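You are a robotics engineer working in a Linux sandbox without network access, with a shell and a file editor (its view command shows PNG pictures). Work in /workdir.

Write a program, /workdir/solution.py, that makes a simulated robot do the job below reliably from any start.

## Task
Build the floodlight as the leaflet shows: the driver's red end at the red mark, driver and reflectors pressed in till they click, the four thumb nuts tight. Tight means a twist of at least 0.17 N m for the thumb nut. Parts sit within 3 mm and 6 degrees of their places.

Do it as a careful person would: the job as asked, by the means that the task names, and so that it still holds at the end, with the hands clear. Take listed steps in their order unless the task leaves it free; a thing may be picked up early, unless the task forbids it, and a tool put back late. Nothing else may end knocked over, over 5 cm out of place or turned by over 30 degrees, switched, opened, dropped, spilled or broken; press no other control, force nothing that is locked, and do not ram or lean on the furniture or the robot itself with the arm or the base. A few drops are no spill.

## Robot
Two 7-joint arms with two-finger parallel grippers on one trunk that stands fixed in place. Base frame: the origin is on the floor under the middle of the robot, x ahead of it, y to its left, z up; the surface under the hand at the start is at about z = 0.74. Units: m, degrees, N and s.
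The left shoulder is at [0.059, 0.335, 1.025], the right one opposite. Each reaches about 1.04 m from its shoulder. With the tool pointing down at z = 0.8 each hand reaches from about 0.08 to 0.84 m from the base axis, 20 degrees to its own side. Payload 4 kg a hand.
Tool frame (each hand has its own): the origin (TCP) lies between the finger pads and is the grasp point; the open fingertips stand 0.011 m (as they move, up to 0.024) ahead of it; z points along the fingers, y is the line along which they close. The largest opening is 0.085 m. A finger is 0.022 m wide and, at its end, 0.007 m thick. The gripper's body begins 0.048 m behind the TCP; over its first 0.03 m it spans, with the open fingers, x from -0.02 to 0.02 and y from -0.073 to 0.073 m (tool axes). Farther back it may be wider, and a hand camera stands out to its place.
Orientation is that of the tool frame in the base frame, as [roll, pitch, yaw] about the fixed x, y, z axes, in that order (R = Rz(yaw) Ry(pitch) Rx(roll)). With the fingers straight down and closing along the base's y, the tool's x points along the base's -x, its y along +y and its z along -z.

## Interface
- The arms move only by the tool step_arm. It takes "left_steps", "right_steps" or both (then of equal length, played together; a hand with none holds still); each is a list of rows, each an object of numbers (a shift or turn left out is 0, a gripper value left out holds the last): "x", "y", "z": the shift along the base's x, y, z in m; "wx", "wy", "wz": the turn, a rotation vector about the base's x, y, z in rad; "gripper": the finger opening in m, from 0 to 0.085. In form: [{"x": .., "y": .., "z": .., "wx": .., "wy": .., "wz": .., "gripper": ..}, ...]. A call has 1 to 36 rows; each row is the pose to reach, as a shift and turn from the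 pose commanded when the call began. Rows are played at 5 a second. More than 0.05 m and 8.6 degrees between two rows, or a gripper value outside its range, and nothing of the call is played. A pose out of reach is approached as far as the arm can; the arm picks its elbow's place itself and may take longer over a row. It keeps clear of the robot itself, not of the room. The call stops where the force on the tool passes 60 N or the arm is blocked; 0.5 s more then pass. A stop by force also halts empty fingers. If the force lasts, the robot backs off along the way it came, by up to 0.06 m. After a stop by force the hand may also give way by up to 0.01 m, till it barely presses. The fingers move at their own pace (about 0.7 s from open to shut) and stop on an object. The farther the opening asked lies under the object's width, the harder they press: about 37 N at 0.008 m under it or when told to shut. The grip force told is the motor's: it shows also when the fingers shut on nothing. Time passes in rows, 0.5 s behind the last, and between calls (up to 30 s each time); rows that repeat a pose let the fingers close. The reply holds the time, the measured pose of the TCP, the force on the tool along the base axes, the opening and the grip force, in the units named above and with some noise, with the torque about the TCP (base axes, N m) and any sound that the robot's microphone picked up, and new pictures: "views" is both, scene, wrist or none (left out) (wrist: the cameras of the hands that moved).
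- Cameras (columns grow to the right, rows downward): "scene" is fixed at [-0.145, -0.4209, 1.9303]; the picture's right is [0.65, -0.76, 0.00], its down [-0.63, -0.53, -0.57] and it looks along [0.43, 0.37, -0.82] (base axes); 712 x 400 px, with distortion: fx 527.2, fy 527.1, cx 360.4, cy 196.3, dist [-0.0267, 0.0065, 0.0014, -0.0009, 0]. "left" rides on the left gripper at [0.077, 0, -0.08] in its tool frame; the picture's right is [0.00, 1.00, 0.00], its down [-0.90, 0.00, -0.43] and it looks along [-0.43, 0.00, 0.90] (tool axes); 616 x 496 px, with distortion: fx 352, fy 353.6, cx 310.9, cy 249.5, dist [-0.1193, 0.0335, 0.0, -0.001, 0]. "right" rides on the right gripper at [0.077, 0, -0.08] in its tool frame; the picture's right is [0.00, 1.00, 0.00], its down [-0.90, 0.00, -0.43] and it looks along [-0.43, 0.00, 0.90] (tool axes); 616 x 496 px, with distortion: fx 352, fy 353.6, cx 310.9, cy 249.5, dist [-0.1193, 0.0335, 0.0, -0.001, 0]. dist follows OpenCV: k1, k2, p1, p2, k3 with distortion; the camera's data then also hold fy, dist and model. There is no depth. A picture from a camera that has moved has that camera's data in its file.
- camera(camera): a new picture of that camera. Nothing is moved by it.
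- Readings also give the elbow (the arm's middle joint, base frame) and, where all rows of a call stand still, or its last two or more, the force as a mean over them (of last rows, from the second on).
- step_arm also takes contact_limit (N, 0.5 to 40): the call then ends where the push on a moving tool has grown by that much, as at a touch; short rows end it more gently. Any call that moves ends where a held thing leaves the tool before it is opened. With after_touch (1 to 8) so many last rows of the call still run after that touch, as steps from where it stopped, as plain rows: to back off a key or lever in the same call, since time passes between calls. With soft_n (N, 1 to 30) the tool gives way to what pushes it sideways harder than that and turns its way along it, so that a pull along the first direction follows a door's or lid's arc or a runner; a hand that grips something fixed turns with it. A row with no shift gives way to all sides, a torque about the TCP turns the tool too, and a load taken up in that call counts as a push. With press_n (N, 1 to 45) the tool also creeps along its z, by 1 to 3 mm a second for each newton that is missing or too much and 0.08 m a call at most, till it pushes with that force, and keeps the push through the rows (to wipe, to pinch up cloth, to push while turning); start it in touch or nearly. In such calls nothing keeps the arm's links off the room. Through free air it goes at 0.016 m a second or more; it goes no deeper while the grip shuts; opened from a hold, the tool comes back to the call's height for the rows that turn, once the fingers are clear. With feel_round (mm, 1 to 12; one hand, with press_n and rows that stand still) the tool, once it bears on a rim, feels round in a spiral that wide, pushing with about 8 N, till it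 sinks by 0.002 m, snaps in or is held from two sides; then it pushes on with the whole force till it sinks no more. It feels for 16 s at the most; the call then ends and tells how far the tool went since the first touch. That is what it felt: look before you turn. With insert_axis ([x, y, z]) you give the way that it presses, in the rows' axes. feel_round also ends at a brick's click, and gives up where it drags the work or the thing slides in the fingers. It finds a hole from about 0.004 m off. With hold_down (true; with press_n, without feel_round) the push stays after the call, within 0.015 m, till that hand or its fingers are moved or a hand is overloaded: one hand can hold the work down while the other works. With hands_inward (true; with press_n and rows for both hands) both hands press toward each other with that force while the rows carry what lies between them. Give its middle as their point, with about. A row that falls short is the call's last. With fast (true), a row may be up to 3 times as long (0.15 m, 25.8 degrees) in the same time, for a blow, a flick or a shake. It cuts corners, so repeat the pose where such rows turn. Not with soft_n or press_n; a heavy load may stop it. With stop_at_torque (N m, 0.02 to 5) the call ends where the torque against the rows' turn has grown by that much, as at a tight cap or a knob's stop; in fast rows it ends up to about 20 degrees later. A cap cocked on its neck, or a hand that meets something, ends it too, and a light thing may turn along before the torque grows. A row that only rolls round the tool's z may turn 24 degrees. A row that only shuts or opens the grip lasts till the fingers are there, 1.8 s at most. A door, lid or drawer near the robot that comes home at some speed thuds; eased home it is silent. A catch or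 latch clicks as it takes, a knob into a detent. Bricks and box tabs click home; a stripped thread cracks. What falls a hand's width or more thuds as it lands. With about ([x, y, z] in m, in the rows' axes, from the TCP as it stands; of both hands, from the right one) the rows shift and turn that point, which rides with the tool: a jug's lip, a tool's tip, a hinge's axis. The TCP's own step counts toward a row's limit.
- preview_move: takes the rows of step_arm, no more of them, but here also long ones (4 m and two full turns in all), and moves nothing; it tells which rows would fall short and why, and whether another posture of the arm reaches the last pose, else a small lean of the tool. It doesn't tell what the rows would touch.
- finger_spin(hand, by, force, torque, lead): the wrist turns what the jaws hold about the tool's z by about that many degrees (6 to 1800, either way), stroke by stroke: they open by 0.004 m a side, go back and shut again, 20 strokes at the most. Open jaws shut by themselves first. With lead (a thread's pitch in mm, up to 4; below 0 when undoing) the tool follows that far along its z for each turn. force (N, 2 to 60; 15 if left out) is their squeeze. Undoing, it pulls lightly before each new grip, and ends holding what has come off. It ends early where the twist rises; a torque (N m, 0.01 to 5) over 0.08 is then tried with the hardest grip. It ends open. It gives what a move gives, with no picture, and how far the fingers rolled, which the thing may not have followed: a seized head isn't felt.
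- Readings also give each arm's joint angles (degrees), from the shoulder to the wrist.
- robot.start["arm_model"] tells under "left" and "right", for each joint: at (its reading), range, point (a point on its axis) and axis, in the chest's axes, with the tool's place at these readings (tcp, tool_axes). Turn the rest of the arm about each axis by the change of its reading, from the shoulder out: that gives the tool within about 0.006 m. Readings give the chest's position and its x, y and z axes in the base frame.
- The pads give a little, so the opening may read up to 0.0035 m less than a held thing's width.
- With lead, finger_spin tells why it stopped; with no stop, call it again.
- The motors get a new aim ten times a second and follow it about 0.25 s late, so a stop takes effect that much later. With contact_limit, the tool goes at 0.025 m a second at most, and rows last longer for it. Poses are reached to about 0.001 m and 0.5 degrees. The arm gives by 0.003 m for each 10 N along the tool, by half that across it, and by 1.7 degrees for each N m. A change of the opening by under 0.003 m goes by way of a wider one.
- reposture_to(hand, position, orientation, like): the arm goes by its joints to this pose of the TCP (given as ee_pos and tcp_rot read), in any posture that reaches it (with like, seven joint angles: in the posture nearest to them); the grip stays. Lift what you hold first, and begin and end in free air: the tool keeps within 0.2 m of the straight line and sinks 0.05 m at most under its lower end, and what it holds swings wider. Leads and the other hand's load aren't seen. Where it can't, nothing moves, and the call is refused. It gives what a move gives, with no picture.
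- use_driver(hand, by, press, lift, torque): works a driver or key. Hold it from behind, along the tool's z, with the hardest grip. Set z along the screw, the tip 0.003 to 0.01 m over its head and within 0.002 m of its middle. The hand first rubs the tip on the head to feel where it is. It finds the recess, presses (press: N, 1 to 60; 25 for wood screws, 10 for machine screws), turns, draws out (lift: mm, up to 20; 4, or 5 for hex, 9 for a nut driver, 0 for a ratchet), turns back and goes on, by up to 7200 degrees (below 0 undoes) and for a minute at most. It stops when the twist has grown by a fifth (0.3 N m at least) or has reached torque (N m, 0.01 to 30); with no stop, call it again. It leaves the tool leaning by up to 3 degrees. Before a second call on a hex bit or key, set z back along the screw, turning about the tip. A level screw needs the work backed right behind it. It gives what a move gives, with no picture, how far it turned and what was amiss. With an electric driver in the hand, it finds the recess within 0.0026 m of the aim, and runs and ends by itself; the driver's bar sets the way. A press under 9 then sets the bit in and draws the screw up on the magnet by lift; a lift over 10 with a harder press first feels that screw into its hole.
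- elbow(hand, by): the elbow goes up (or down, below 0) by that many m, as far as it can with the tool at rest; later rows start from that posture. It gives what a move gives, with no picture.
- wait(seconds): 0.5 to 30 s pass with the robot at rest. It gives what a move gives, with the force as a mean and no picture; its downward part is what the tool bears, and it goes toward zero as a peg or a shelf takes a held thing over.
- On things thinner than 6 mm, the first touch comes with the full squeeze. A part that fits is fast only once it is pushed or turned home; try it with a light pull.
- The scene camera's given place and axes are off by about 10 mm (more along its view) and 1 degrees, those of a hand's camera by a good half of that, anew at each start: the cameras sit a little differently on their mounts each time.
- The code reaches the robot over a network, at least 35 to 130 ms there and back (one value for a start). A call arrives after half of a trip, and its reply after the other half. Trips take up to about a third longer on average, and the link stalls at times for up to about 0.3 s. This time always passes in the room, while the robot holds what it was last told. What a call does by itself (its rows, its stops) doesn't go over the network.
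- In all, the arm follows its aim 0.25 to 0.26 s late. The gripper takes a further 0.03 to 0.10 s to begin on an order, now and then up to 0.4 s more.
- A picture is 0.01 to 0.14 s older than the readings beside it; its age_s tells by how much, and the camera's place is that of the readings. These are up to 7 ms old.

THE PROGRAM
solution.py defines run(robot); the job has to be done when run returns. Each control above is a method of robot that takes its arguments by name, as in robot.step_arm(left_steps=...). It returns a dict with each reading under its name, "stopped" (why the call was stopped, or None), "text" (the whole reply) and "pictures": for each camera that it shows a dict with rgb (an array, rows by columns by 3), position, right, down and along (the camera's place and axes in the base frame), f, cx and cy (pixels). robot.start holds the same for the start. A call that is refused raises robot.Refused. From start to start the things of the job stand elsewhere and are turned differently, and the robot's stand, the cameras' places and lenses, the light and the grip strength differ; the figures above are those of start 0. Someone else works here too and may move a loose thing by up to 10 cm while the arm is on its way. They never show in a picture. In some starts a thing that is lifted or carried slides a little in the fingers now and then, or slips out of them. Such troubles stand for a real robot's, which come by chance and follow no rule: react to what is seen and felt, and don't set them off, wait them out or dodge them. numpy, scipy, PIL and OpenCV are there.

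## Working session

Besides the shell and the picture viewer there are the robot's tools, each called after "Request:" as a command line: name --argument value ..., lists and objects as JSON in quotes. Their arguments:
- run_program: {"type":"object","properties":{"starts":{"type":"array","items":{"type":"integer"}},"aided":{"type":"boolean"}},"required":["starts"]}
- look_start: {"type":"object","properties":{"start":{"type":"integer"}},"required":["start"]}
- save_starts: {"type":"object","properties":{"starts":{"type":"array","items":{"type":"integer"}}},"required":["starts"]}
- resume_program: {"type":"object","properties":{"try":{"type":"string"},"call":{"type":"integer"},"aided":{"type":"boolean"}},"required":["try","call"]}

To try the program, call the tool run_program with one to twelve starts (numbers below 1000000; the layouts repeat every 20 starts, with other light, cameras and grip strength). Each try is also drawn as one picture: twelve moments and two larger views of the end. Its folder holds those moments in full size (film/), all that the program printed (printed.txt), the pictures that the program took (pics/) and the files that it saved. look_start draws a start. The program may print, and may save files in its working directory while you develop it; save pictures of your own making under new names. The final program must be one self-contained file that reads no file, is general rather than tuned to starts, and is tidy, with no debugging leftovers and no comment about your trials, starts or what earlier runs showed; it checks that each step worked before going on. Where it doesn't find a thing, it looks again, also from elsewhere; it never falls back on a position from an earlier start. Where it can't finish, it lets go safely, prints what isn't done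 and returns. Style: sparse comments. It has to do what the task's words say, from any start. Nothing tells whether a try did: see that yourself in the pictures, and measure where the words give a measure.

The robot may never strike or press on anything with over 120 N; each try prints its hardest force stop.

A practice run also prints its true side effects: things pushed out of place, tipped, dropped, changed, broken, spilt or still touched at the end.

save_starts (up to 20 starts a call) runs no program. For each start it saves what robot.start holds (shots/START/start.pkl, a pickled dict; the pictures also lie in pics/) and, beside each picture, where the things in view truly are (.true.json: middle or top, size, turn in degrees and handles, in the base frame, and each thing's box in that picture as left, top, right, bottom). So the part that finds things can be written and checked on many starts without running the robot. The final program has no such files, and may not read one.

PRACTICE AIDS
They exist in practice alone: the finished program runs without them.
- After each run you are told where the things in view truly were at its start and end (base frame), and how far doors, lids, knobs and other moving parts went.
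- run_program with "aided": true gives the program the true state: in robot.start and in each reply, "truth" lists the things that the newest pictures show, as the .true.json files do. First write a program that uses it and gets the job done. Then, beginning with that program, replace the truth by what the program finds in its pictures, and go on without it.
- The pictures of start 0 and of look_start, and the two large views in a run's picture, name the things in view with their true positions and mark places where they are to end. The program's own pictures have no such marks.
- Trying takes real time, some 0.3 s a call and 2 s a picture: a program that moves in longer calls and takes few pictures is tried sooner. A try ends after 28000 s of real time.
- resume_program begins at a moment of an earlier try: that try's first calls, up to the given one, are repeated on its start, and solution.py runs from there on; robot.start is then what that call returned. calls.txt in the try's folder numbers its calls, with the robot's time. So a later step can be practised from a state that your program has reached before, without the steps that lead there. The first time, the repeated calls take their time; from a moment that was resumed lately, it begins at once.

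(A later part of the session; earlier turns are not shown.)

```bash
cd /workdir && cat src/e_arm.py src/f_bench.py src/z_log.py
```

```text
# ---------------------------------------------------------------- arms

class Trouble(Exception):
    """A step did not work out."""


class Arm:
    def __init__(self, robot, side):
        self.robot, self.side, self.sign = robot, side, 1 if side == 'left' else -1
        model = robot.start['arm_model'][side]
        points = np.array(model['point'])
        upper, fore = norm(points[3] - points[1]), norm(points[5] - points[3])
        self.shoulder = points[1] + robot.start['chest position']
        self.hand_length = norm(points[5] - model['tcp'])
        self.far, self.near = np.sqrt(upper ** 2 + fore ** 2 + 2 * upper * fore * np.cos(np.radians(model['range'][3])))
        self.clicks = 0
        self.read(robot.start)
        self.mount = inv(self.pose) @ camera_pose(robot.start['pictures'][side])
        self.mount_error = np.eye(4)
        self.rest = self.facing(self.shoulder[0] + 0.26, self.shoulder[1] + 0.26 * self.sign, TABLE + 0.32, 60)

    def read(self, reply):
        def get(name):
            return reply[f'{self.side}_{name}']
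        self.pose = pose(get('ee_pos'), Rotation.from_euler('xyz', get('tcp_rot'), degrees=True).as_rotvec())
        self.gap, self.squeeze, self.moment = get('finger_gap'), get('gripper_force'), np.array(get('moment'))
        LOG(setattr(self, 'force', np.array(get('ft_force'))))
        self.clicks += bool(re.search(r'heard:.*(snap|click)', reply['text']))
        self.roll = get('joint angles')[6]
        return reply

    def margin(self, T):
        """How far inside the arm's reach this tool pose lies."""
        d = norm(T[:3, 3] - self.hand_length * T[:3, 2] - self.shoulder)
        return min(d - self.near, self.far - d)

    def bearing(self, T):
        return np.degrees(np.arctan2(T[1, 3] - self.shoulder[1], T[0, 3] - self.shoulder[0]))

    def wind(self, T):
        """How far the wrist is wound up from facing away from the shoulder; 180 is mid-range."""
        return 175 + wrap(self.sign * (yaw_of(T) - self.bearing(T)) - 175)

    def facing(self, x, y, z, wind):
        return at(x, y, z, self.bearing(at(x, y)) + self.sign * wind) @ DOWN

    def path(self, goals, step):
        """Poses on the way through the goals, turning the way round that the wrist allows."""
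        start, poses = self.pose, []
        wound = 180 - self.roll + wrap(self.wind(start) - 180 + self.roll)
        for goal in goals:
            turn, swing = wrap(yaw_of(goal) - yaw_of(start)), self.bearing(goal) - self.bearing(start)
            if abs(turn) > 12 or apart(start, goal) > 0.08:
                turn = self.sign * (self.wind(goal) - wound) + swing
            wound += self.sign * (turn - swing)
            lean0, lean1 = (rotvec(at(yaw=-yaw_of(T)) @ T @ DOWN) for T in (start, goal))
            shift = goal[:3, 3] - start[:3, 3]
            count = int(max(norm(shift * (1, 1, 1.7)) / step, np.hypot(turn, np.degrees(norm(lean1 - lean0))) / 7.5)) + 1
            for u in np.arange(1, count + 1) / count:
                T = at(*(start[:3, 3] + u * shift), yaw_of(start) + u * turn)
                T = T @ pose(rotvec=lean0 + u * (lean1 - lean0)) @ DOWN
                wrist = T[:3, 3] - self.hand_length * T[:3, 2] - self.shoulder
                lack = np.sqrt(max(0, (self.near + 0.02) ** 2 - wrist[2] ** 2)) - norm(wrist[:2])
                T[:2, 3] += unit(wrist[:2]) * np.clip(lack, 0, 0.5 * min(u, 1 - u) * norm(shift[:2]))
                poses.append(T)
            start = goal
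        return poses

    def play(self, poses, gripper=None, **options):
        """Runs through the poses; tells whether the arm was stopped."""
        origin, holding = self.pose, self.squeeze > 5 and gripper is None
        for first in range(0, len(poses), 36):
            part = poses[first:first + 36]
            moves = [np.r_[T[:3, 3] - origin[:3, 3], rotvec(T @ inv(origin))].tolist() for T in part]
            rows = [dict(zip(('x', 'y', 'z', 'wx', 'wy', 'wz'), move)) for move in moves]
            if gripper is not None:
                rows[0]['gripper'] = float(np.clip(gripper, 0, OPEN))
            reply = self.read(self.robot.step_arm(**{f'{self.side}_steps': rows}, **options))
            if holding and self.squeeze < 5:
                raise Trouble(f'the {self.side} hand lost its part')
            if reply['stopped']:
                return True
            if 'out of reach' in reply['text']:
                raise Trouble(f'the {self.side} arm fell short of a pose')
            origin = part[-1]
        return False

    def follow(self, poses, gripper=None):
        if self.play(poses + poses[-1:] * 2, gripper):
            raise Trouble(f'the {self.side} arm was stopped on its way')

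    def move(self, goal, gripper=None, step=0.04):
        self.follow(self.path([goal], step), gripper)

    def settle(self, goal, within):
        """Works off the joints' friction till the tool stands at the goal."""
        for tries in range(7):
            miss, slack = twist(inv(self.pose) @ goal), within * (1 + tries / 4)
            if norm(miss[:2]) < slack and abs(miss[2]) < 2 * slack and norm(miss[3:]) < 20 * slack:
                return
            miss *= 0.65 if tries else 1
            self.move(self.pose @ pose(miss[:3], miss[3:]), step=0.015)

    def feel(self, goal, limit, step=1.5 * MM):
        """Goes toward the goal till the push has grown by the limit; tells whether it touched."""
        poses = self.path([goal], step)
        return self.play(poses + poses[-1:], contact_limit=limit)

    def press(self, force, **options):
        self.play([self.pose] * 6, press_n=force, **options)

    def grip(self, gap):
        self.play([self.pose] * 3, gap)

    def wait(self):
        self.read(self.robot.wait(seconds=1))

    def spin(self, degrees, torque):
        """Screws on what is between the fingers; tells whether the twist rose."""
        return bool(self.read(self.robot.finger_spin(hand=self.side, by=degrees, torque=torque, lead=1))['stopped'])

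    def turn_firmly(self, torque):
        """Turns on in short steps with the hardest grip, up to the torque; gives the twist reached."""
        self.grip(0)
        twists = []
        for _ in range(8):
            self.play([self.pose @ at(yaw=angle) for angle in (1, 2, 3)])
            twists.append(-self.moment @ self.pose[:3, 2])
            if len(twists) > 2 and np.mean(twists[-3:]) > torque:
                break
        LOG('  twists', np.round(twists, 2).tolist(), self.squeeze)
        return np.convolve(twists, np.ones(3) / 3, 'valid').max()

    def shoot(self):
        return Shot(self.robot.camera(camera=self.side)['pictures'][self.side], self)

    def viewpoint(self, point, distance, wind, lean=0.0):
        """The tool pose that points the camera at the point."""
        T = at(yaw=self.bearing(at(*point)) + self.sign * wind) @ pose(rotvec=(0, -np.radians(lean), 0)) @ DOWN
        T[:3, 3] = point - apply(T @ self.mount, (0, -0.12 * distance, distance))
        return T


# ---------------------------------------------------------------- the bench

def hand_points(gap):
    """Points on the outside of the hand, in the tool frame."""
    g, tip = gap / MM / 2, fingertip(gap) / MM
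    half = [(x, y, z) for x in (-11, 0, 11) for y, z in ((g, tip), (g + 7, tip), (g + 14, tip - 16), (g + 20, tip - 38))]
    half += [(20, 70, tip - 62), (-20, 70, tip - 62), (102, 15, -85), (80, 15, -72), (-60, 20, -80), (80, 45, -140)]
    return np.array([(x, s * y, z) for x, y, z in half for s in (-1, 1)]) * MM


def hull_points(shape):
    return np.array([(x, y, 0) for x in (-0.5, 0, 0.5) for y in (-0.5, 0, 0.5)]) * shape.size


class Ground:
    """A map of the bench: the boards' rims, and what stands there besides the job's things."""

    CORNER, CELL, SIZE = np.array([0.1, -0.9]), 0.004, (225, 450)

    def __init__(self, shots, things):
        seen, green, wood = np.zeros((3, *self.SIZE))
        for shot in shots:
            plan, valid = shot.plan(self.CORNER, self.CELL, self.SIZE, TABLE + 0.004)
            seen += valid
            green += valid & coloured(plan, 'green')
            wood += valid & coloured(plan, 'wood')
        self.cells = np.dstack([*(np.indices(self.SIZE) * self.CELL + self.CORNER[:, None, None]), np.full(self.SIZE, TABLE)])
        known = np.any([beside(t, self.cells) < 0.025 + 0.03 * (t.shape.name == HOUSING.name) for t in things], 0)
        bare = ndimage.binary_opening(green + wood > 0, iterations=2)
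        front = np.flatnonzero((bare & (green > 0)).sum(1) > 40)[0]
        strange = ~bare & ~known & (seen > 0)
        strange[:front + 12] = False
        strange = ndimage.binary_opening(strange, np.ones((11, 11)))
        boards = ndimage.binary_opening(ndimage.binary_fill_holes(wood > green), iterations=2)
        rims = boards & ~ndimage.binary_erosion(boards)
        spread = ndimage.distance_transform_edt
        self.to_strange = (spread(~strange) - spread(strange)) * self.CELL
        self.to_rim = spread(~rims) * self.CELL
        self.room = np.minimum(spread(ndimage.binary_closing(bare | known, iterations=2)) * self.CELL - 0.035, self.to_rim)

    def free_spots(self, radius, things):
        spots = self.cells[::6, ::6][self.room[::6, ::6] > radius + 0.012]
        return spots[np.all([beside(t, spots) > radius + 0.045 for t in things], 0)]

    def clearance(self, points):
        cells = tuple(np.clip(((points[:, :2] - self.CORNER) / self.CELL).round().astype(int), 0, np.array(self.SIZE) - 1).T)
        height = points[:, 2] - TABLE
        # Strange things count as 85 mm high at their edge and as rising inward like the leaflet.
        tall = np.maximum(self.to_strange[cells] - 0.012 + 0.45 * np.maximum(0, height - 0.085), height - 0.28)
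        return min(tall.min(), np.maximum(self.to_rim[cells] - 0.003, 3 * (height - 0.010)).min())


def distance_to(thing, points):
    """How far the points are from the thing, taken as solid down to the table."""
    local, shape = apply(inv(thing.pose), points), thing.shape
    if not shape.turns:
        return np.maximum(norm(local[..., :2], axis=-1) - shape.radius, local[..., 2] - shape.size[2])
    boxes, local = np.vstack([shape.boxes, shape.bulk]), local[..., None, :]
    return np.maximum((boxes[:, 0] - local)[..., :2].max(-1), (local - boxes[:, 1]).max(-1)).min(-1)


def beside(thing, points):
    """How far the points are from the thing's outline, seen from above."""
    return (abs(apply(inv(level(thing.pose)), points)[..., :2]) - thing.shape.size[:2] / 2).max(-1)


def joined(whole, part, seat):
    """The whole's shape with the part built in at its seat."""
    edges = part.edges.copy()
    edges[:, :3], edges[:, 3:6] = apply(seat, edges[:, :3]), edges[:, 3:6] @ seat[:3, :3].T
    shape = copy.copy(whole)
    covered = blocked(np.array([0, 0, 10.0]), apply(inv(seat), whole.edges[:, :3]), part.boxes + np.outer((-1, 1), (MM, MM, 0)))
    shape.edges = np.vstack([whole.edges[~covered], edges])
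    shape.boxes = np.vstack([whole.boxes, part.boxes + seat[:3, 3]])
    shape.bulk = np.vstack([whole.bulk, part.bulk + seat[:3, 3]])
    if part is COVER:
        shape.paint = [(colour, apply(seat, points)) for colour, points in part.paint]
    return shape




import pickle as _pk
_N = [0]
_shoot = Arm.shoot
def _logged_shoot(self, tag='s'):
    o = self.robot.camera(camera=self.side)
    d = dict(o['pictures'][self.side]); d['truth'] = o.get('truth'); d['read'] = {self.side + '_finger_gap': self.gap}
    d['side'] = self.side; d['mount'] = self.mount; d['err'] = self.mount_error
    _N[0] += 1
    e = dict(d); e['rgb'] = cv2.imencode('.png', d['rgb'])[1]
    _pk.dump(e, open(f'v{_N[0]:03d}_{self.side}.pkl', 'wb'))
    s = Shot(d, self); s.n = _N[0]; s.truth = d['truth']
    return s
Arm.shoot = _logged_shoot
np.set_printoptions(suppress=True, linewidth=170, precision=1)
_LOGF = open('log.txt', 'w')
_print = print
def LOG(*a):
    if a[0] is not None: _print(*a, file=_LOGF, flush=True)
def print(*a, **k):
    _print(*a, **k)
    if not k: LOG(*a)
def EXTRA(reply):
    if not reply: return ''
    return [l for l in reply['text'].split('\n') if not l.startswith(('t:', 'left_', 'right_', 'chest')) and 'joints allow' not in l]
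_NAMES = {'housing': 'floodlight housing', 'LED module': 'led module', 'seal frame': 'seal frame', 'cover': 'glazed cover', 'driver': 'led driver', 'reflector': 'reflector cup', 'thumb nut': 'thumb nut'}
def TRUE(shot, thing):
    T = [t for t in shot.truth or [] if t['name'] == _NAMES[thing.shape.name]]
    if not T: return ''
    t = min(T, key=lambda t: norm(t['centre'][:2] - thing.pose[:2, 3]))
    return 'true err', (apply(thing.pose, (0, 0, t['size'][2] / 2)) - t['centre']) * 1000, t['yaw'], t['tilt'], t['foot_top_z']
class _Counted:
    def __init__(s, r): s._r = r; s.start = r.start; s.Refused = r.Refused; s.n = 0; s.f = open('calls_full.txt', 'w')
    def __getattr__(s, k):
        def call(**kw):
            o = getattr(s._r, k)(**kw); s.n += 1
            if k != 'camera':
                h = kw.get('hand') or ('left' if 'left_steps' in kw else 'right')
                print(s.n, o['t'], k, h, {a: (len(b) if a.endswith('steps') else b) for a, b in kw.items()}, *[o[h + '_' + x] for x in ('ee_pos', 'tcp_rot', 'ft_force', 'moment', 'finger_gap', 'gripper_force', 'joint angles')], o['stopped'], EXTRA(o), file=s.f, flush=True)
                if (o['stopped'] and 'as was asked' not in o['stopped']) or 'reach' in o['text'] or 'heard' in o['text']: LOG('  !!', s.n, o['stopped'], EXTRA(o))
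            return o
        return call
_STATE = None
def CALLS(b):
    import base64, zlib
    names = {id(v): k for k, v in globals().items() if isinstance(v, Shape)}
    st = dict(arms=[(a.mount, a.mount_error) for a in b.arms], H=b.housing.pose, loose=[(names[id(t.shape)], t.pose) for t in b.loose], built=[(names[id(t.shape)], t.seat) for t in b.built],
              ground={k: v.astype(np.float16) if v.dtype != bool else v for k, v in b.ground.__dict__.items()})
    open(f'state{b.robot.n}.txt', 'w').write(base64.b64encode(zlib.compress(_pk.dumps(st))).decode())
    return f'call {b.robot.n}'
def _restore(b):
    import base64, zlib
    st = _pk.loads(zlib.decompress(base64.b64decode(_STATE)))
    for a, (m, e) in zip(b.arms, st['arms']): a.mount, a.mount_error = m, e
    b.housing = Thing(HOUSING, st['H']); b.loose = [Thing(globals()[n], p) for n, p in st['loose']]
    for n, seat in st['built']:
        t = Thing(globals()[n], st['H'] @ seat); t.seat = seat; b.built.append(t); b.housing.shape = joined(b.housing.shape, t.shape, seat)
    b.ground = Ground.__new__(Ground); b.ground.__dict__ = {k: v.astype(float) if v.dtype != bool else v for k, v in st['ground'].items()}
_run = run
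def run(robot):
    r = _Counted(robot)
    if _STATE:
        Builder.survey = _restore
        r.n = _BASE
        r.start = dict(r.start, pictures={s: r.camera(camera=s)['pictures'][s] for s in ('left', 'right')})
    _run(r)
```

```bash
cd /workdir && cat src/a_geometry.py src/b_shapes.py
```

```text
"""Builds the floodlight: driver, LED modules, reflectors, seal, cover, thumb nuts.

Things are located by fitting their edges to the hand cameras' pictures.
Poses are 4x4 matrices; lengths are in m, except in the shape drawings (mm).
"""
import copy
import itertools
import re

import cv2
import numpy as np
from scipy import fft, ndimage, optimize
from scipy.spatial.transform import Rotation

MM = 1e-3
TABLE = 0.74
OPEN = 0.085
DOWN = np.diag([-1.0, 1.0, -1.0, 1.0])
inv, norm = np.linalg.inv, np.linalg.norm


# ---------------------------------------------------------------- geometry

def pose(xyz=(0, 0, 0), rotvec=(0, 0, 0)):
    T = np.eye(4)
    T[:3, :3] = Rotation.from_rotvec(rotvec).as_matrix()
    T[:3, 3] = xyz
    return T


def at(x=0.0, y=0.0, z=0.0, yaw=0.0):
    return pose((x, y, z), (0, 0, np.radians(yaw)))


def apply(T, points):
    return np.asarray(points) @ T[:3, :3].T + T[:3, 3]


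def rotvec(T):
    return Rotation.from_matrix(T[:3, :3]).as_rotvec()


def twist(T):
    return np.r_[T[:3, 3], rotvec(T)]


def yaw_of(T):
    return np.degrees(np.arctan2(-T[0, 1], T[1, 1]))


def tilt_of(T):
    return np.degrees(np.arccos(np.clip(T[2, 2], -1, 1)))


def level(T):
    return at(*T[:3, 3], yaw_of(T))


def wrap(angle, period=360.0):
    return (angle + period / 2) % period - period / 2


def apart(A, B):
    return norm(A[:2, 3] - B[:2, 3])


def unit(v):
    return v / np.maximum(norm(v, axis=-1, keepdims=True), 1e-12)


def blocked(eye, points, boxes, slack=1.5 * MM):
    """Tells for each point whether one of the boxes lies between it and the eye."""
    if not len(boxes):
        return np.zeros(len(points), bool)
    way = unit(eye - points)[:, None] + 1e-9
    a, b = (boxes[:, 0] - points[:, None]) / way, (boxes[:, 1] - points[:, None]) / way
    enter, leave = np.minimum(a, b).max(2), np.maximum(a, b).min(2)
    return ((leave > np.maximum(enter, slack)) & (enter < norm(eye - points, axis=1)[:, None])).any(1)


# ---------------------------------------------------------------- shapes (mm)

# An edge's tone weighs R, G, B so that the sum rises toward the inside of its outline.
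ANY, LIGHT, DARK = (0, 0, 0), (0.58, 0.58, 0.58), (-0.58, -0.58, -0.58)
RED, BLUE, YELLOW = (1, -0.6, -0.4), (-1, -0.3, 0.6), (0.6, 0.5, -1)


def edge(points, tangents, tone, bulge=0.0, ridge=False):
    rest = np.tile([*tone, bulge * MM, ridge, 0], (len(points), 1))
    return np.c_[points * MM, np.broadcast_to(tangents, points.shape), rest]


def line(a, b, tone=ANY, step=3.0, bulge=0.0):
    a, b = np.array(a, float), np.array(b, float)
    length = norm(b - a)
    s = np.linspace(1.5, length - 1.5, max(2, round(length / step)))
    return edge(a + np.outer(s, unit(b - a)), unit(b - a), tone, bulge)


def outline(corners, z, tone=ANY, step=3.0):
    return np.vstack([line((*a, z), (*b, z), tone, step) for a, b in zip(corners, corners[1:] + corners[:1])])


def rect(x, y, z, w, h, tone=ANY, step=3.0):
    return outline([(x + i * w / 2, y + j * h / 2) for i, j in ((-1, -1), (1, -1), (1, 1), (-1, 1))], z, tone, step)


def ring(x, y, z, r, tone=ANY, count=24, ridge=False, arc=(0, 360)):
    a = np.radians(np.interp(np.arange(count) + 0.5, (0, count), arc))
    c, s = np.cos(a), np.sin(a)
    return edge(np.c_[x + r * c, y + r * s, z + 0 * a], np.c_[-s, c, 0 * a], tone, ridge=ridge)


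def rod(a, b, r, tone=ANY, step=1.5):
    return np.vstack([line(a, b, tone, step, r), line(b, a, tone, step, r)])


def slab(edges, thickness):
    """Marks a top outline as a plate's: where its side shows, the lower edge counts instead."""
    edges[:, 11] = thickness * MM
    return edges


def flipped(edges):
    edges[:, 3:6] *= -1
    return edges


def box(x, y, w, h, z0, z1):
    return [(x - w / 2, y - h / 2, z0), (x + w / 2, y + h / 2, z1)]


class Shape:
    """Edges, sight-blocking boxes and colours of a part; the origin is the middle of its underside.

    turns: how many ways round it fits (0 if round). lies: its usual height over the table.
    bulk: further boxes that the hand has to keep off.
    """

    def __init__(self, name, size, edges, boxes=(), paint=(), turns=0, lies=0, bulk=()):
        self.name, self.size, self.turns, self.lies = name, np.array(size) * MM, turns, lies * MM
        self.paint = [(colour, rows[:, :3]) for colour, rows in paint]
        self.edges = np.vstack(edges)
        self.boxes, self.bulk = (np.array(b, float).reshape(-1, 2, 3) * MM for b in (boxes, bulk))
        self.radius = norm(self.size[:2]) / 2 if turns else self.size[0] / 2


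CORNERS = ((1, 1), (-1, -1), (-1, 1), (1, -1))
STUDS = [(86 * i, 61 * j) for i, j in CORNERS]
PADS = [(x, -22) for x in (-50, 0, 50)]
FLOOR, RIM, STUD_TOP, CRADLE_Y = 17.5, 45.5, 63.5, 36.0


def frame_boxes(height):
    return ([box(0, 61 * s, 190, 18, 0, height) for s in (-1, 1)]
            + [box(86 * s, 0, 18, 140, 0, height) for s in (-1, 1)])


def round_boxes(d, z0, z1):
    return [box(0, 0, d * a, d * b, z0, z1) for a, b in ((1, 0.4), (0.87, 0.68), (0.68, 0.87), (0.4, 1))]


HOUSING = Shape(
    'housing', (190, 140, RIM),
    [rect(0, 0, RIM, 189.5, 139.5, step=4),
     outline([(91.5, -52.5), (91.5, 52.5), (77.5, 52.5), (77.5, 66.5), (-77.5, 66.5), (-77.5, 52.5), (-91.5, 52.5),
              (-91.5, -52.5), (-77.5, -52.5), (-77.5, -66.5), (77.5, -66.5), (77.5, -52.5)], RIM, DARK, 4),
     rect(62.5, CRADLE_Y, FLOOR + 0.6, 15.2, 28.2, RED, 2),
     *[rect(x, y, FLOOR + 0.3, 38, 38, LIGHT) for x, y in PADS],
     *[rect(x, CRADLE_Y, FLOOR + 0.3, 8, 12) for x in (-30, -15, 15, 30)],
     *[rod((x, y, RIM + 4), (x, y, STUD_TOP), 2.9) for x, y in STUDS]],
    [*[box(0, 68.25 * s, 190, 3.5, 0, RIM) for s in (-1, 1)],
     *[box(93.25 * s, 0, 3.5, 140, 0, RIM) for s in (-1, 1)],
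     *[box(86.25 * i, 61.25 * j, 17.5, 17.5, 0, RIM) for i, j in CORNERS],
     *[box(50 * s, CRADLE_Y, 4, 32, FLOOR, FLOOR + 10) for s in (-1, 1)]],
    [('red', rect(63.5, CRADLE_Y, FLOOR, 7, 20)), ('grey', rect(0, 0, RIM, 180, 130, step=10))], 1, 0,
    [box(0, 0, 190, 140, 0, FLOOR), box(0, 84, 206, 28, 0, 40), *[box(99 * s, 28, 8, 84, 0, 40) for s in (-1, 1)],
     *[box(x, y, 6, 6, 0, STUD_TOP) for x, y in STUDS]])
DRIVER = Shape(
    'driver', (96, 26, 24),
    [rect(-9, 0, 24, 66, 19.8, BLUE), rect(40, 0, 23.4, 16, 26, RED, 2), rect(-8, 0, 23.4, 80, 25.8)],
    [box(0, 0, 96, 26, 0, 24)], [('blue', rect(-9, 0, 24, 61, 16)), ('red', rect(40, 0, 24, 8, 16))], 1, 4)
MODULE = Shape(
    'LED module', (40, 40, 8),
    [slab(rect(0, 0, 8, 40, 40), 8), ring(0, 0, 11, 8.25, YELLOW, 32),
     *[ring(14.5 * s, 14.5 * s, 7.9, 2.7, DARK, 14) for s in (-1, 1)]],
    [box(0, 0, 40, 40, 0, 8)], [('yellow', ring(0, 0, 11, 5)), ('warm', ring(0, 0, 8, 15))], 2, 14)
CUP = Shape(
    'reflector', (42, 42, 19),
    [ring(0, 0, 19, 20.4, LIGHT, 72, ridge=True), ring(0, 0, 3, 10.8, count=16)],
    round_boxes(38, 14, 18), [('grey', ring(0, 0, 17, 17))], 0, 3)
HELD_CUP = Shape(  # what the hand's own camera shows of it
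    'reflector', (42, 42, 19),
    [ring(0, 0, z, r, count=count, arc=arc) for z, r, count, arc in (
        (19, 19, 22, (135, 225)), (19, 20.55, 22, (-60, 60)), (0, 13.05, 12, (145, 215)),
        (1.5, 10.85, 28, (-110, 110)), (15, 21, 8, (110, 145)), (15, 21, 8, (215, 250)))])
NUT = Shape(
    'thumb nut', (25, 25, 16),
    [ring(0, 0, 16, 5, YELLOW), ring(0, 0, 15.8, 3.4, DARK, 16), ring(0, 0, 15, 12.15, count=36)],
    round_boxes(23, 4, 14), [('brass', ring(0, 0, 16, 4.2)), ('dark', ring(0, 0, 16, 9.5))], 0, 3)
SEAL = Shape(
    'seal frame', (190, 140, 5),
    [slab(rect(0, 0, 5, 190, 140, step=4), 5), slab(flipped(rect(0, 0, 5, 154, 104, step=4)), 5),
     *[ring(x, y, 5, 3.75, count=14) for x, y in STUDS]],
    frame_boxes(5), [('dark', rect(0, 0, 5, 172, 122, step=8)), ('ground', rect(0, 0, 5, 130, 80, step=8))], 2, 18)
COVER = Shape(
    'cover', (190, 140, 6),
    [slab(rect(0, 0, 6, 189.6, 139.6, step=4), 6), flipped(rect(0, 0, 5.8, 154, 104, YELLOW, 4)),
     *[ring(x, y, 6, 3.7, DARK, 14) for x, y in STUDS], slab(rect(0, 0, 40, 46, 14), 9)],
    frame_boxes(6), [('yellow', rect(0, 0, 6, 172, 122, step=8))], 2, 16,
    [box(0, 0, 180, 10, 0, 32), box(0, 0, 90, 130, 0, 28), box(0, 0, 46, 14, 0, 41)])
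```

```bash
cd /workdir && cat src/c_vision.py src/d_search.py
```

```text
# ---------------------------------------------------------------- pictures

def finger_boxes(gap):
    g = gap / MM / 2
    tip = fingertip(gap) / MM
    parts = ((g - 0.5, g + 9, 12.5, tip - 40, tip + 0.5), (g, g + 15, 12, tip - 40, tip - 14),
             (g, g + 22, 16, tip - 60, tip - 34), (max(0.72 * g, g - 8), 72, 21, -70, tip - 50))
    return np.array([[(-x, min(s * a, s * b), z0), (x, max(s * a, s * b), z1)]
                     for a, b, x, z0, z1 in parts for s in (-1, 1)]) * MM


def fingertip(gap):
    """How far the fingertips stand ahead of the TCP at this opening."""
    return np.interp(gap, (0, 0.025, 0.04, 0.06, 0.085), (0.024, 0.0237, 0.0225, 0.019, 0.011))


def sample(image, uv):
    uv = np.asarray(uv, np.float32)
    out = cv2.remap(image, uv.reshape(len(uv), -1, 2), None, cv2.INTER_LINEAR, borderMode=cv2.BORDER_REPLICATE)
    return out.reshape(uv.shape[:-1] + image.shape[2:])


class Shot:
    """A hand camera's picture; its pose follows the camera's current mount estimate."""

    def __init__(self, picture, arm):
        self.arm, self.gap = arm, arm.gap
        self.rgb = cv2.GaussianBlur(np.asarray(picture['rgb'], np.float32), (0, 0), 0.6)
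        self.focal = np.array([picture['f'], picture.get('fy', picture['f'])])
        self.centre = np.array([picture['cx'], picture['cy']])
        self.dist = np.array(picture.get('dist', np.zeros(5)), float)
        self.given = camera_pose(picture)
        self.tool = self.given @ inv(arm.mount)

    @property
    def pose(self):
        return self.given @ self.arm.mount_error

    def pixels(self, local):
        depth = np.maximum(local[..., 2], 1e-3)
        a, b = np.clip(local[..., 0] / depth, -2, 2), np.clip(local[..., 1] / depth, -2, 2)
        k1, k2, p1, p2, k3 = self.dist
        r = a * a + b * b
        s = 1 + r * (k1 + r * (k2 + r * k3))
        return np.stack([a * s + 2 * p1 * a * b + p2 * (r + 2 * a * a),
                         b * s + p1 * (r + 2 * b * b) + 2 * p2 * a * b], -1) * self.focal + self.centre

    def project(self, points):
        return self.pixels(apply(inv(self.pose), points))

    def inside(self, uv, margin=4):
        return ((uv > margin) & (uv < np.array(self.rgb.shape[1::-1]) - 1 - margin)).all(-1)

    def plan(self, corner, cell, size, z):
        """The picture laid onto a level grid at height z (rows along x), and where that is valid."""
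        grid = np.array([[0, cell, corner[0]], [cell, 0, corner[1]], [0, 0, z], [0, 0, 1]])
        K = np.array([[self.focal[0], 0, self.centre[0]], [0, self.focal[1], self.centre[1]], [0, 0, 1]])
        maps = cv2.initUndistortRectifyMap(K, self.dist, np.eye(3), inv(inv(self.pose)[:3] @ grid), size[::-1], cv2.CV_32FC1)
        clear = np.ones(self.rgb.shape[:2], np.uint8)
        for corners in finger_boxes(self.gap):
            uv = self.project(apply(self.tool, list(itertools.product(*corners.T))))
            cv2.fillConvexPoly(clear, cv2.convexHull(uv.astype(np.int32)), 0)
        soft = cv2.GaussianBlur(self.rgb, (0, 0), 0.4 * cell * self.focal[0] / (self.pose[2, 3] - z))
        return cv2.remap(soft, *maps, cv2.INTER_LINEAR), cv2.remap(clear, *maps, cv2.INTER_NEAREST) > 0


def coloured(rgb, colour):
    r, g, b = np.moveaxis(rgb + 3, -1, 0)
    tests = {
        'red': lambda: (np.maximum(g, b) < 0.72 * r) & (abs(g - b) < 0.14 * r),
        'blue': lambda: (r < 0.75 * b) & (g < 0.86 * b),
        'yellow': lambda: (np.minimum(r, g) - b > 0.3 * np.maximum(r, g)) & (g > 0.68 * r),
        'brass': lambda: (b < 0.9 * g) & (r > 0.95 * g),
        'warm': lambda: (r > 1.02 * b) & (r >= 0.98 * g),
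        'grey': lambda: (r > 0.86 * g) & (b > 0.87 * r),
        'dark': lambda: (r > 0.86 * g) & (b > 0.87 * r) & (g < 150),
        'green': lambda: (r < 0.86 * g) & (b < 1.25 * g),
        'wood': lambda: (b < 0.85 * r) & (g > 0.62 * r) & (b > 0.52 * g),
        'ground': lambda: coloured(rgb, 'green') | coloured(rgb, 'wood')}
    return tests[colour]()


def camera_pose(picture):
    axes = np.column_stack([picture[k] for k in ('right', 'down', 'along')])
    return pose(picture['position'], Rotation.from_matrix(axes).as_rotvec())


class Thing:
    def __init__(self, shape, where):
        self.shape, self.pose = shape, where
        self.seat = None  # its pose in the housing, once it is built in


def in_sight(shot, thing, points, others):
    """Indices of those of the thing's points that nothing known hides in the shot."""
    world = apply(thing.pose, points)
    local = apply(inv(shot.pose), world)
    keep = np.flatnonzero(shot.inside(shot.pixels(local)) & (local[:, 2] > 0.03))
    covers = [(shot.tool, finger_boxes(shot.gap)), (thing.pose, thing.shape.boxes)]
    covers += [(o.pose, o.shape.boxes) for o in others
               if o is not thing and apart(o.pose, thing.pose) < o.shape.radius + thing.shape.radius + 0.05]
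    for where, boxes in covers:
        if len(keep):
            T = inv(where)
            keep = keep[~blocked(apply(T, shot.pose[:3, 3]), apply(T, world[keep]), boxes)]
    return keep


def paint_match(shot, thing, others=()):
    """The share of the thing's worst-matching colour that the shot shows where it should be."""
    shares = []
    for colour, points in thing.shape.paint:
        seen = points[in_sight(shot, thing, points, others)]
        if len(seen) > 3:
            shares.append(coloured(sample(shot.rgb, shot.project(apply(thing.pose, seen))), colour).mean())
    return min(shares, default=0.0)


def visible_edges(shot, thing, others):
    """The thing's edge points that the shot can show: camera coordinates, pixels, normals and rows."""
    edges = thing.shape.edges
    to_camera = inv(shot.pose) @ thing.pose
    eye = inv(to_camera)[:3, 3]
    points, along = edges[:, :3].copy(), edges[:, 3:6]
    points += edges[:, 9:10] * unit(np.cross(along, eye - points))
    side_shows = np.sum(np.cross(along, (0, 0, 1)) * (eye - points), 1) > 0
    points[:, 2] -= edges[:, 11] * side_shows
    local = apply(to_camera, points)
    uv = shot.pixels(local)
    keep = in_sight(shot, thing, points, others)
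    step = unit(shot.pixels(local[keep] + 1e-4 * along[keep] @ to_camera[:3, :3].T) - uv[keep])
    return local[keep], uv[keep], np.c_[step[:, 1], -step[:, 0]], edges[keep]


def find_edges(shot, uv, normal, edges, reach):
    """Searches along each normal; gives the offset of the best edge (px) and its strength."""
    offsets = np.arange(-np.ceil(reach) - 2.5, np.ceil(reach) + 2.6, 0.5)
    line_uv = uv[:, None] + offsets[:, None] * normal[:, None]
    aside = np.c_[-normal[:, 1], normal[:, 0]][:, None]
    profile = sum(sample(shot.rgb, line_uv + k * aside) for k in (-1.2, 0, 1.2)) / 3
    slope = (profile[:, 6:-2] - profile[:, 2:-6]) / 2
    crest = (2 * profile[:, 4:-4] - profile[:, 8:] - profile[:, :-8]) / 4
    tone = edges[:, None, 6:9]
    signed = np.sum(np.where(edges[:, None, 10:11] > 0, crest, slope) * tone, 2)
    response = np.where(tone.any(2), signed, norm(slope, axis=2))
    before, here, after = response[:, :-2], response[:, 1:-1], response[:, 2:]
    offsets = offsets[5:-5]
    merit = np.sqrt(np.maximum(here, 0)) * ((here >= before) & (here > after)) * np.exp(-(offsets / reach) ** 2)
    pick = np.arange(len(uv)), merit.argmax(1)
    a, b, c = before[pick], here[pick], after[pick]
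    shift = np.clip(0.25 * (c - a) / np.maximum(2 * b - a - c, 1e-6), -0.25, 0.25)
    return offsets[pick[1]] + shift, np.where(merit[pick] > 0, b, 0)


def adjust(shots, things, freedom, reaches, others=(), cameras=()):
    """Moves the things (and the mounts of the given cameras) till their edges match the shots.

    freedom: the expected error of each thing along and about its own axes (mm, degrees).
    reaches: how far edges are sought in each round (mm). Gives (share, count) of matching points per thing.
    """
    first = [t.pose.copy() for t in things]
    scale = np.repeat([MM, np.pi / 180], 3)
    stiffness = np.concatenate([np.asarray(freedom) * scale] * len(things)
                               + [np.repeat([6.0, 0.7], 3) * scale] * len(cameras)) ** -2.0
    for reach in reaches:
        H = np.diag(stiffness)
        g = -stiffness * np.concatenate([twist(inv(a) @ t.pose) for a, t in zip(first, things)]
                                        + [twist(c.mount_error) for c in cameras])
        tally = np.zeros((len(things), 2))
        for (i, thing), shot in itertools.product(enumerate(things), shots):
            local, uv, normal, edges = visible_edges(shot, thing, others)
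            if len(uv) < 8:
                continue
            span = max(2.0, reach * MM * shot.focal[0] / np.median(local[:, 2]))
            miss, strength = find_edges(shot, uv, normal, edges, span)
            weight = np.clip((strength - 1.5) / 8, 0, 1) / (1 + (miss / (0.3 * span)) ** 2)
            tally[i] += np.sum((strength > 2.5) & (abs(miss) < 1.0)), len(uv)
            rise = np.column_stack([np.sum((shot.pixels(local + d) - uv) * normal, 1) for d in np.eye(3) * 1e-5]) / 1e-5
            to_thing = inv(thing.pose) @ shot.pose
            turned = rise @ to_thing[:3, :3].T
            J, index = np.c_[turned, np.cross(apply(to_thing, local), turned)], np.arange(6) + 6 * i
            if shot.arm in cameras:
                J = np.c_[J, -rise, -np.cross(local, rise)]
                index = np.r_[index, np.arange(6) + 6 * (len(things) + cameras.index(shot.arm))]
            H[np.ix_(index, index)] += J.T @ (J * weight[:, None])
            g[index] += J.T @ (weight * miss)
        steps = [pose(s[:3], s[3:]) for s in np.linalg.solve(H, g).reshape(-1, 6)]
        for thing, step in zip(things, steps):
            thing.pose = thing.pose @ step
        for camera, step in zip(cameras, steps[len(things):]):
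            camera.mount_error = camera.mount_error @ step
    return [(good / max(seen, 1), int(good)) for good, seen in tally]


# ---------------------------------------------------------------- finding things

def direction_field(plan, valid):
    """Edge directions as complex numbers of doubled angle and a length of at most 1."""
    slope = (cv2.Sobel(plan, cv2.CV_32F, 0, 1) + 1j * cv2.Sobel(plan, cv2.CV_32F, 1, 0)) / 8
    return (slope ** 2).sum(2) / ((abs(slope) ** 2).sum(2) + 40) * ndimage.binary_erosion(valid, iterations=2)


def scan(shots, shape, near=None, radius=0.02):
    """Slides the shape's outline and colours over each shot; gives (score, shot, pose), best first."""
    cell = float(np.clip(shape.radius / 25, 1.4 * MM, 3 * MM))
    half = np.full(2, radius + shape.radius + 0.01) if near is not None else np.array([0.27, 0.35])
    size = tuple(fft.next_fast_len(int(2 * h / cell)) for h in half)
    base = TABLE + shape.lies if near is None else near[2, 3]
    flat = shape.edges[shape.edges[:, 5] == 0]
    high = flat[:, 2] > flat[:, 2].min() + 0.01
    layers = [(None, rows[:, :3], -(rows[:, 3] + 1j * rows[:, 4]) ** 2 / len(flat))
              for rows in (flat[high], flat[~high]) if len(rows) > len(flat) / 4]
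    layers += [(colour, points, np.full(len(points), 0.4 / len(points) / len(shape.paint))) for colour, points in shape.paint]
    corners, spectra = [], []
    for shot in shots:
        eye, ahead = shot.pose[:3, 3], shot.pose[:3, :3] @ (0, -0.17, 1)
        middle = (eye + ahead * (base - eye[2]) / ahead[2]) if near is None else near[:3, 3]
        corners.append(middle[:2] - np.array(size) * cell / 2)
        plans = [shot.plan(corners[-1], cell, size, base + points[:, 2].mean()) for _, points, _ in layers]
        spectra.append([fft.fft2((coloured(plan, colour) & valid if colour else direction_field(plan, valid)).astype(np.complex64))
                        for (plan, valid), (colour, _, _) in zip(plans, layers)])
    best, best_yaw = np.zeros((2, len(shots), *size), np.float32)
    for yaw in np.arange(0, 360 / shape.turns, np.degrees(2.6 * cell / shape.radius)) if shape.turns else [0]:
        kernels = []
        for colour, points, values in layers:
            kernel = np.zeros(size, np.complex64)
            cells = np.round(apply(at(yaw=yaw), points)[:, :2] / cell).astype(int)
            np.add.at(kernel, tuple(cells.T), values * (1 if colour else np.exp(2j * np.radians(yaw))))
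            kernels.append(fft.fft2(kernel).conj())
        for k, spectrum in enumerate(spectra):
            score = fft.ifft2(sum(s * kernel for s, kernel in zip(spectrum, kernels))).real
            best_yaw[k][score > best[k]] = yaw
            best[k] = np.maximum(best[k], score)
    hits = []
    for shot, corner, score, yaws in zip(shots, corners, best, best_yaw):
        peaks = (score == ndimage.maximum_filter(score, int(shape.radius / cell))) & (score > 0.4)
        for i, j in np.argwhere(peaks):
            where = at(*(corner + cell * np.array([i, j])), base, float(yaws[i, j]))
            if near is None or apart(where, near) < radius:
                hits.append((float(score[i, j]), shot, where))
    return sorted(hits, key=lambda hit: -hit[0])


def best_fit(shots, thing, guesses, freedom, reaches, others=()):
    """Fits the thing from each guess and keeps the pose that matches most edge points."""
    results = []
    for guess in guesses:
        thing.pose = guess
        results.append((*adjust(shots, [thing], freedom, reaches, others)[0], thing.pose))
    share, points, thing.pose = max(results, key=lambda r: r[0] * r[1])
    return share, points


def leanings(where, degrees, count=6):
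    return [where] + [where @ pose(rotvec=np.radians(degrees) * np.array([np.cos(a), np.sin(a), 0]))
                      for a in np.arange(count) * 2 * np.pi / count]


def triangulate(shots, thing, eye, others):
    """Finds how far along its line of sight the thing lies; it may rest on something."""
    first, freedom = thing.pose, (3, 3, 6, 1, 1, 3)
    if best_fit(shots, thing, [first], freedom, (2, 2, 1), others)[0] < 0.55 and len(shots) > 1:
        ray = eye - first[:3, 3]
        heights = np.arange(TABLE - 0.008, TABLE + 0.07, 0.005) - first[2, 3]
        best_fit(shots, thing, [first] + [at(*ray * h / ray[2]) @ first for h in heights], freedom, (2, 1), others)


def find(shots, shape, count, others=(), near=None, radius=0.02):
    """Up to count things of this shape that are not among the others already."""
    found, tried = [], []
    for score, shot, where in scan(shots, shape, near, radius):
        taken = found + [o for o in others if o.shape is shape]
        if any(apart(where, t.pose) < 0.7 * shape.size[1] for t in taken) or sum(apart(where, T) < 0.01 for T in tried) > 2:
            continue
        tried.append(where)
        thing = Thing(shape, where)
        share, points = best_fit([shot], thing, [where], (8, 8, 8, 1, 1, 6), (3, 3, 2, 2, 1, 1), others)
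        if shape in (COVER, SEAL) and share < 0.8:
            share, points = best_fit([shot], thing, leanings(thing.pose, 8), (8, 8, 8, 4, 4, 6), (4, 3, 3, 2, 2, 1, 1), others)
        painted = paint_match(shot, thing, others) > 0.4 or min(share, score) > 0.78
        if share > 0.5 and points > min(0.25 * len(shape.edges), 150) and painted:
            triangulate([s for s in shots if s.arm is shot.arm], thing, shot.pose[:3, 3], others)
            found.append(thing)
        LOG('   cand', shape.name, round(score, 2), shot.n, thing.pose[:3, 3] * 1000, round(share, 2), points, round(paint_match(shot, thing, others), 2), thing in found)
        if len(found) == count or len(tried) > 6 * count + 6:
            break
    return found


def fit_in_fingers(shot, shape, in_hand):
    """Fits a part at the fingertips, given about where it is in the tool frame; gives (share, pose).

    A larger slip is believed only where it matches clearly better than a smaller one.
    """
    thing, guess = Thing(HELD_CUP if shape is CUP else shape, None), shot.tool @ in_hand
    slips = [shot.tool @ pose((x, 0, z), (0, a, 0)) @ in_hand
             for x in (0, -0.005, 0.005) for z in (0, -0.005, 0.005) for a in (0, -0.2, 0.2)]
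    best = -1, guess
    for guesses, freedom, reaches in (
            ([guess], (1, 0.5, 0.5, 0.3, 0.5, 0.5) if shape.turns else (1, 0.5, 0.1, 0.2, 0.2, 0.1), (1, 1, 0.7, 0.5)),
            ([guess], (3, 1, 3, 0.5, 4, 1.5) if shape.turns else (2, 1, 0.1, 0.2, 0.2, 0.1), (2, 1.5, 1, 0.7, 0.5)),
            (slips, (4, 1, 4, 0.5, 8, 2), (3, 2, 1.5, 1, 0.7, 0.5))):
        share, _ = best_fit([shot], thing, guesses, freedom, reaches)
        LOG('     stage', round(share, 2), twist(inv(guess) @ thing.pose) * 1000)
        if share > best[0] + 0.06:
            best = share, thing.pose
        if best[0] > 0.8 and norm(best[1][:3, 3] - guess[:3, 3]) < 2 * MM:
            break
    return best


def calibrate(arm, shots, anchors):
    """Finds how the hand camera really sits, from shots of the same things from all sides."""
    sightings = []
    for k, anchor in enumerate(anchors):
        marks = anchor.shape.edges[::len(anchor.shape.edges) // 6, :3]
        for shot in shots:
            for seen in find([shot], anchor.shape, 1, near=anchor.pose, radius=0.03):
                turn = yaw_of(anchor.pose) - yaw_of(seen.pose)
                same_way = at(yaw=turn - wrap(turn, 360 / anchor.shape.turns))
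                sightings.append((k, marks, shot, shot.project(apply(seen.pose @ same_way, marks))))
    if len({id(s[2]) for s in sightings}) < 4:
        raise Trouble(f'too few views to calibrate the {arm.side} camera')
    scale = np.tile(np.repeat([6 * MM, 0.012], 3), len(anchors) + 1)

    def corrections(x):
        return [pose(s[:3], s[3:]) for s in (x * scale).reshape(-1, 6)]

    def misses(x):
        *shifts, error = corrections(x)
        return np.concatenate([x] + [(s.pixels(apply(inv(s.given @ error) @ anchors[k].pose @ shifts[k], marks)) - uv).ravel()
                                     for k, marks, s, uv in sightings])

    *shifts, arm.mount_error = corrections(optimize.least_squares(misses, 0 * scale, loss='soft_l1').x)
    for anchor, shift in zip(anchors, shifts):
        anchor.pose = anchor.pose @ shift
    LOG('init', arm.side, len(sightings), twist(arm.mount_error) * 1000)
    adjust(shots, anchors, (5, 5, 5, 0.3, 0.3, 3), (2, 1, 1), anchors, [arm])
    LOG('fine', arm.side, len(sightings), twist(arm.mount_error) * 1000)
```

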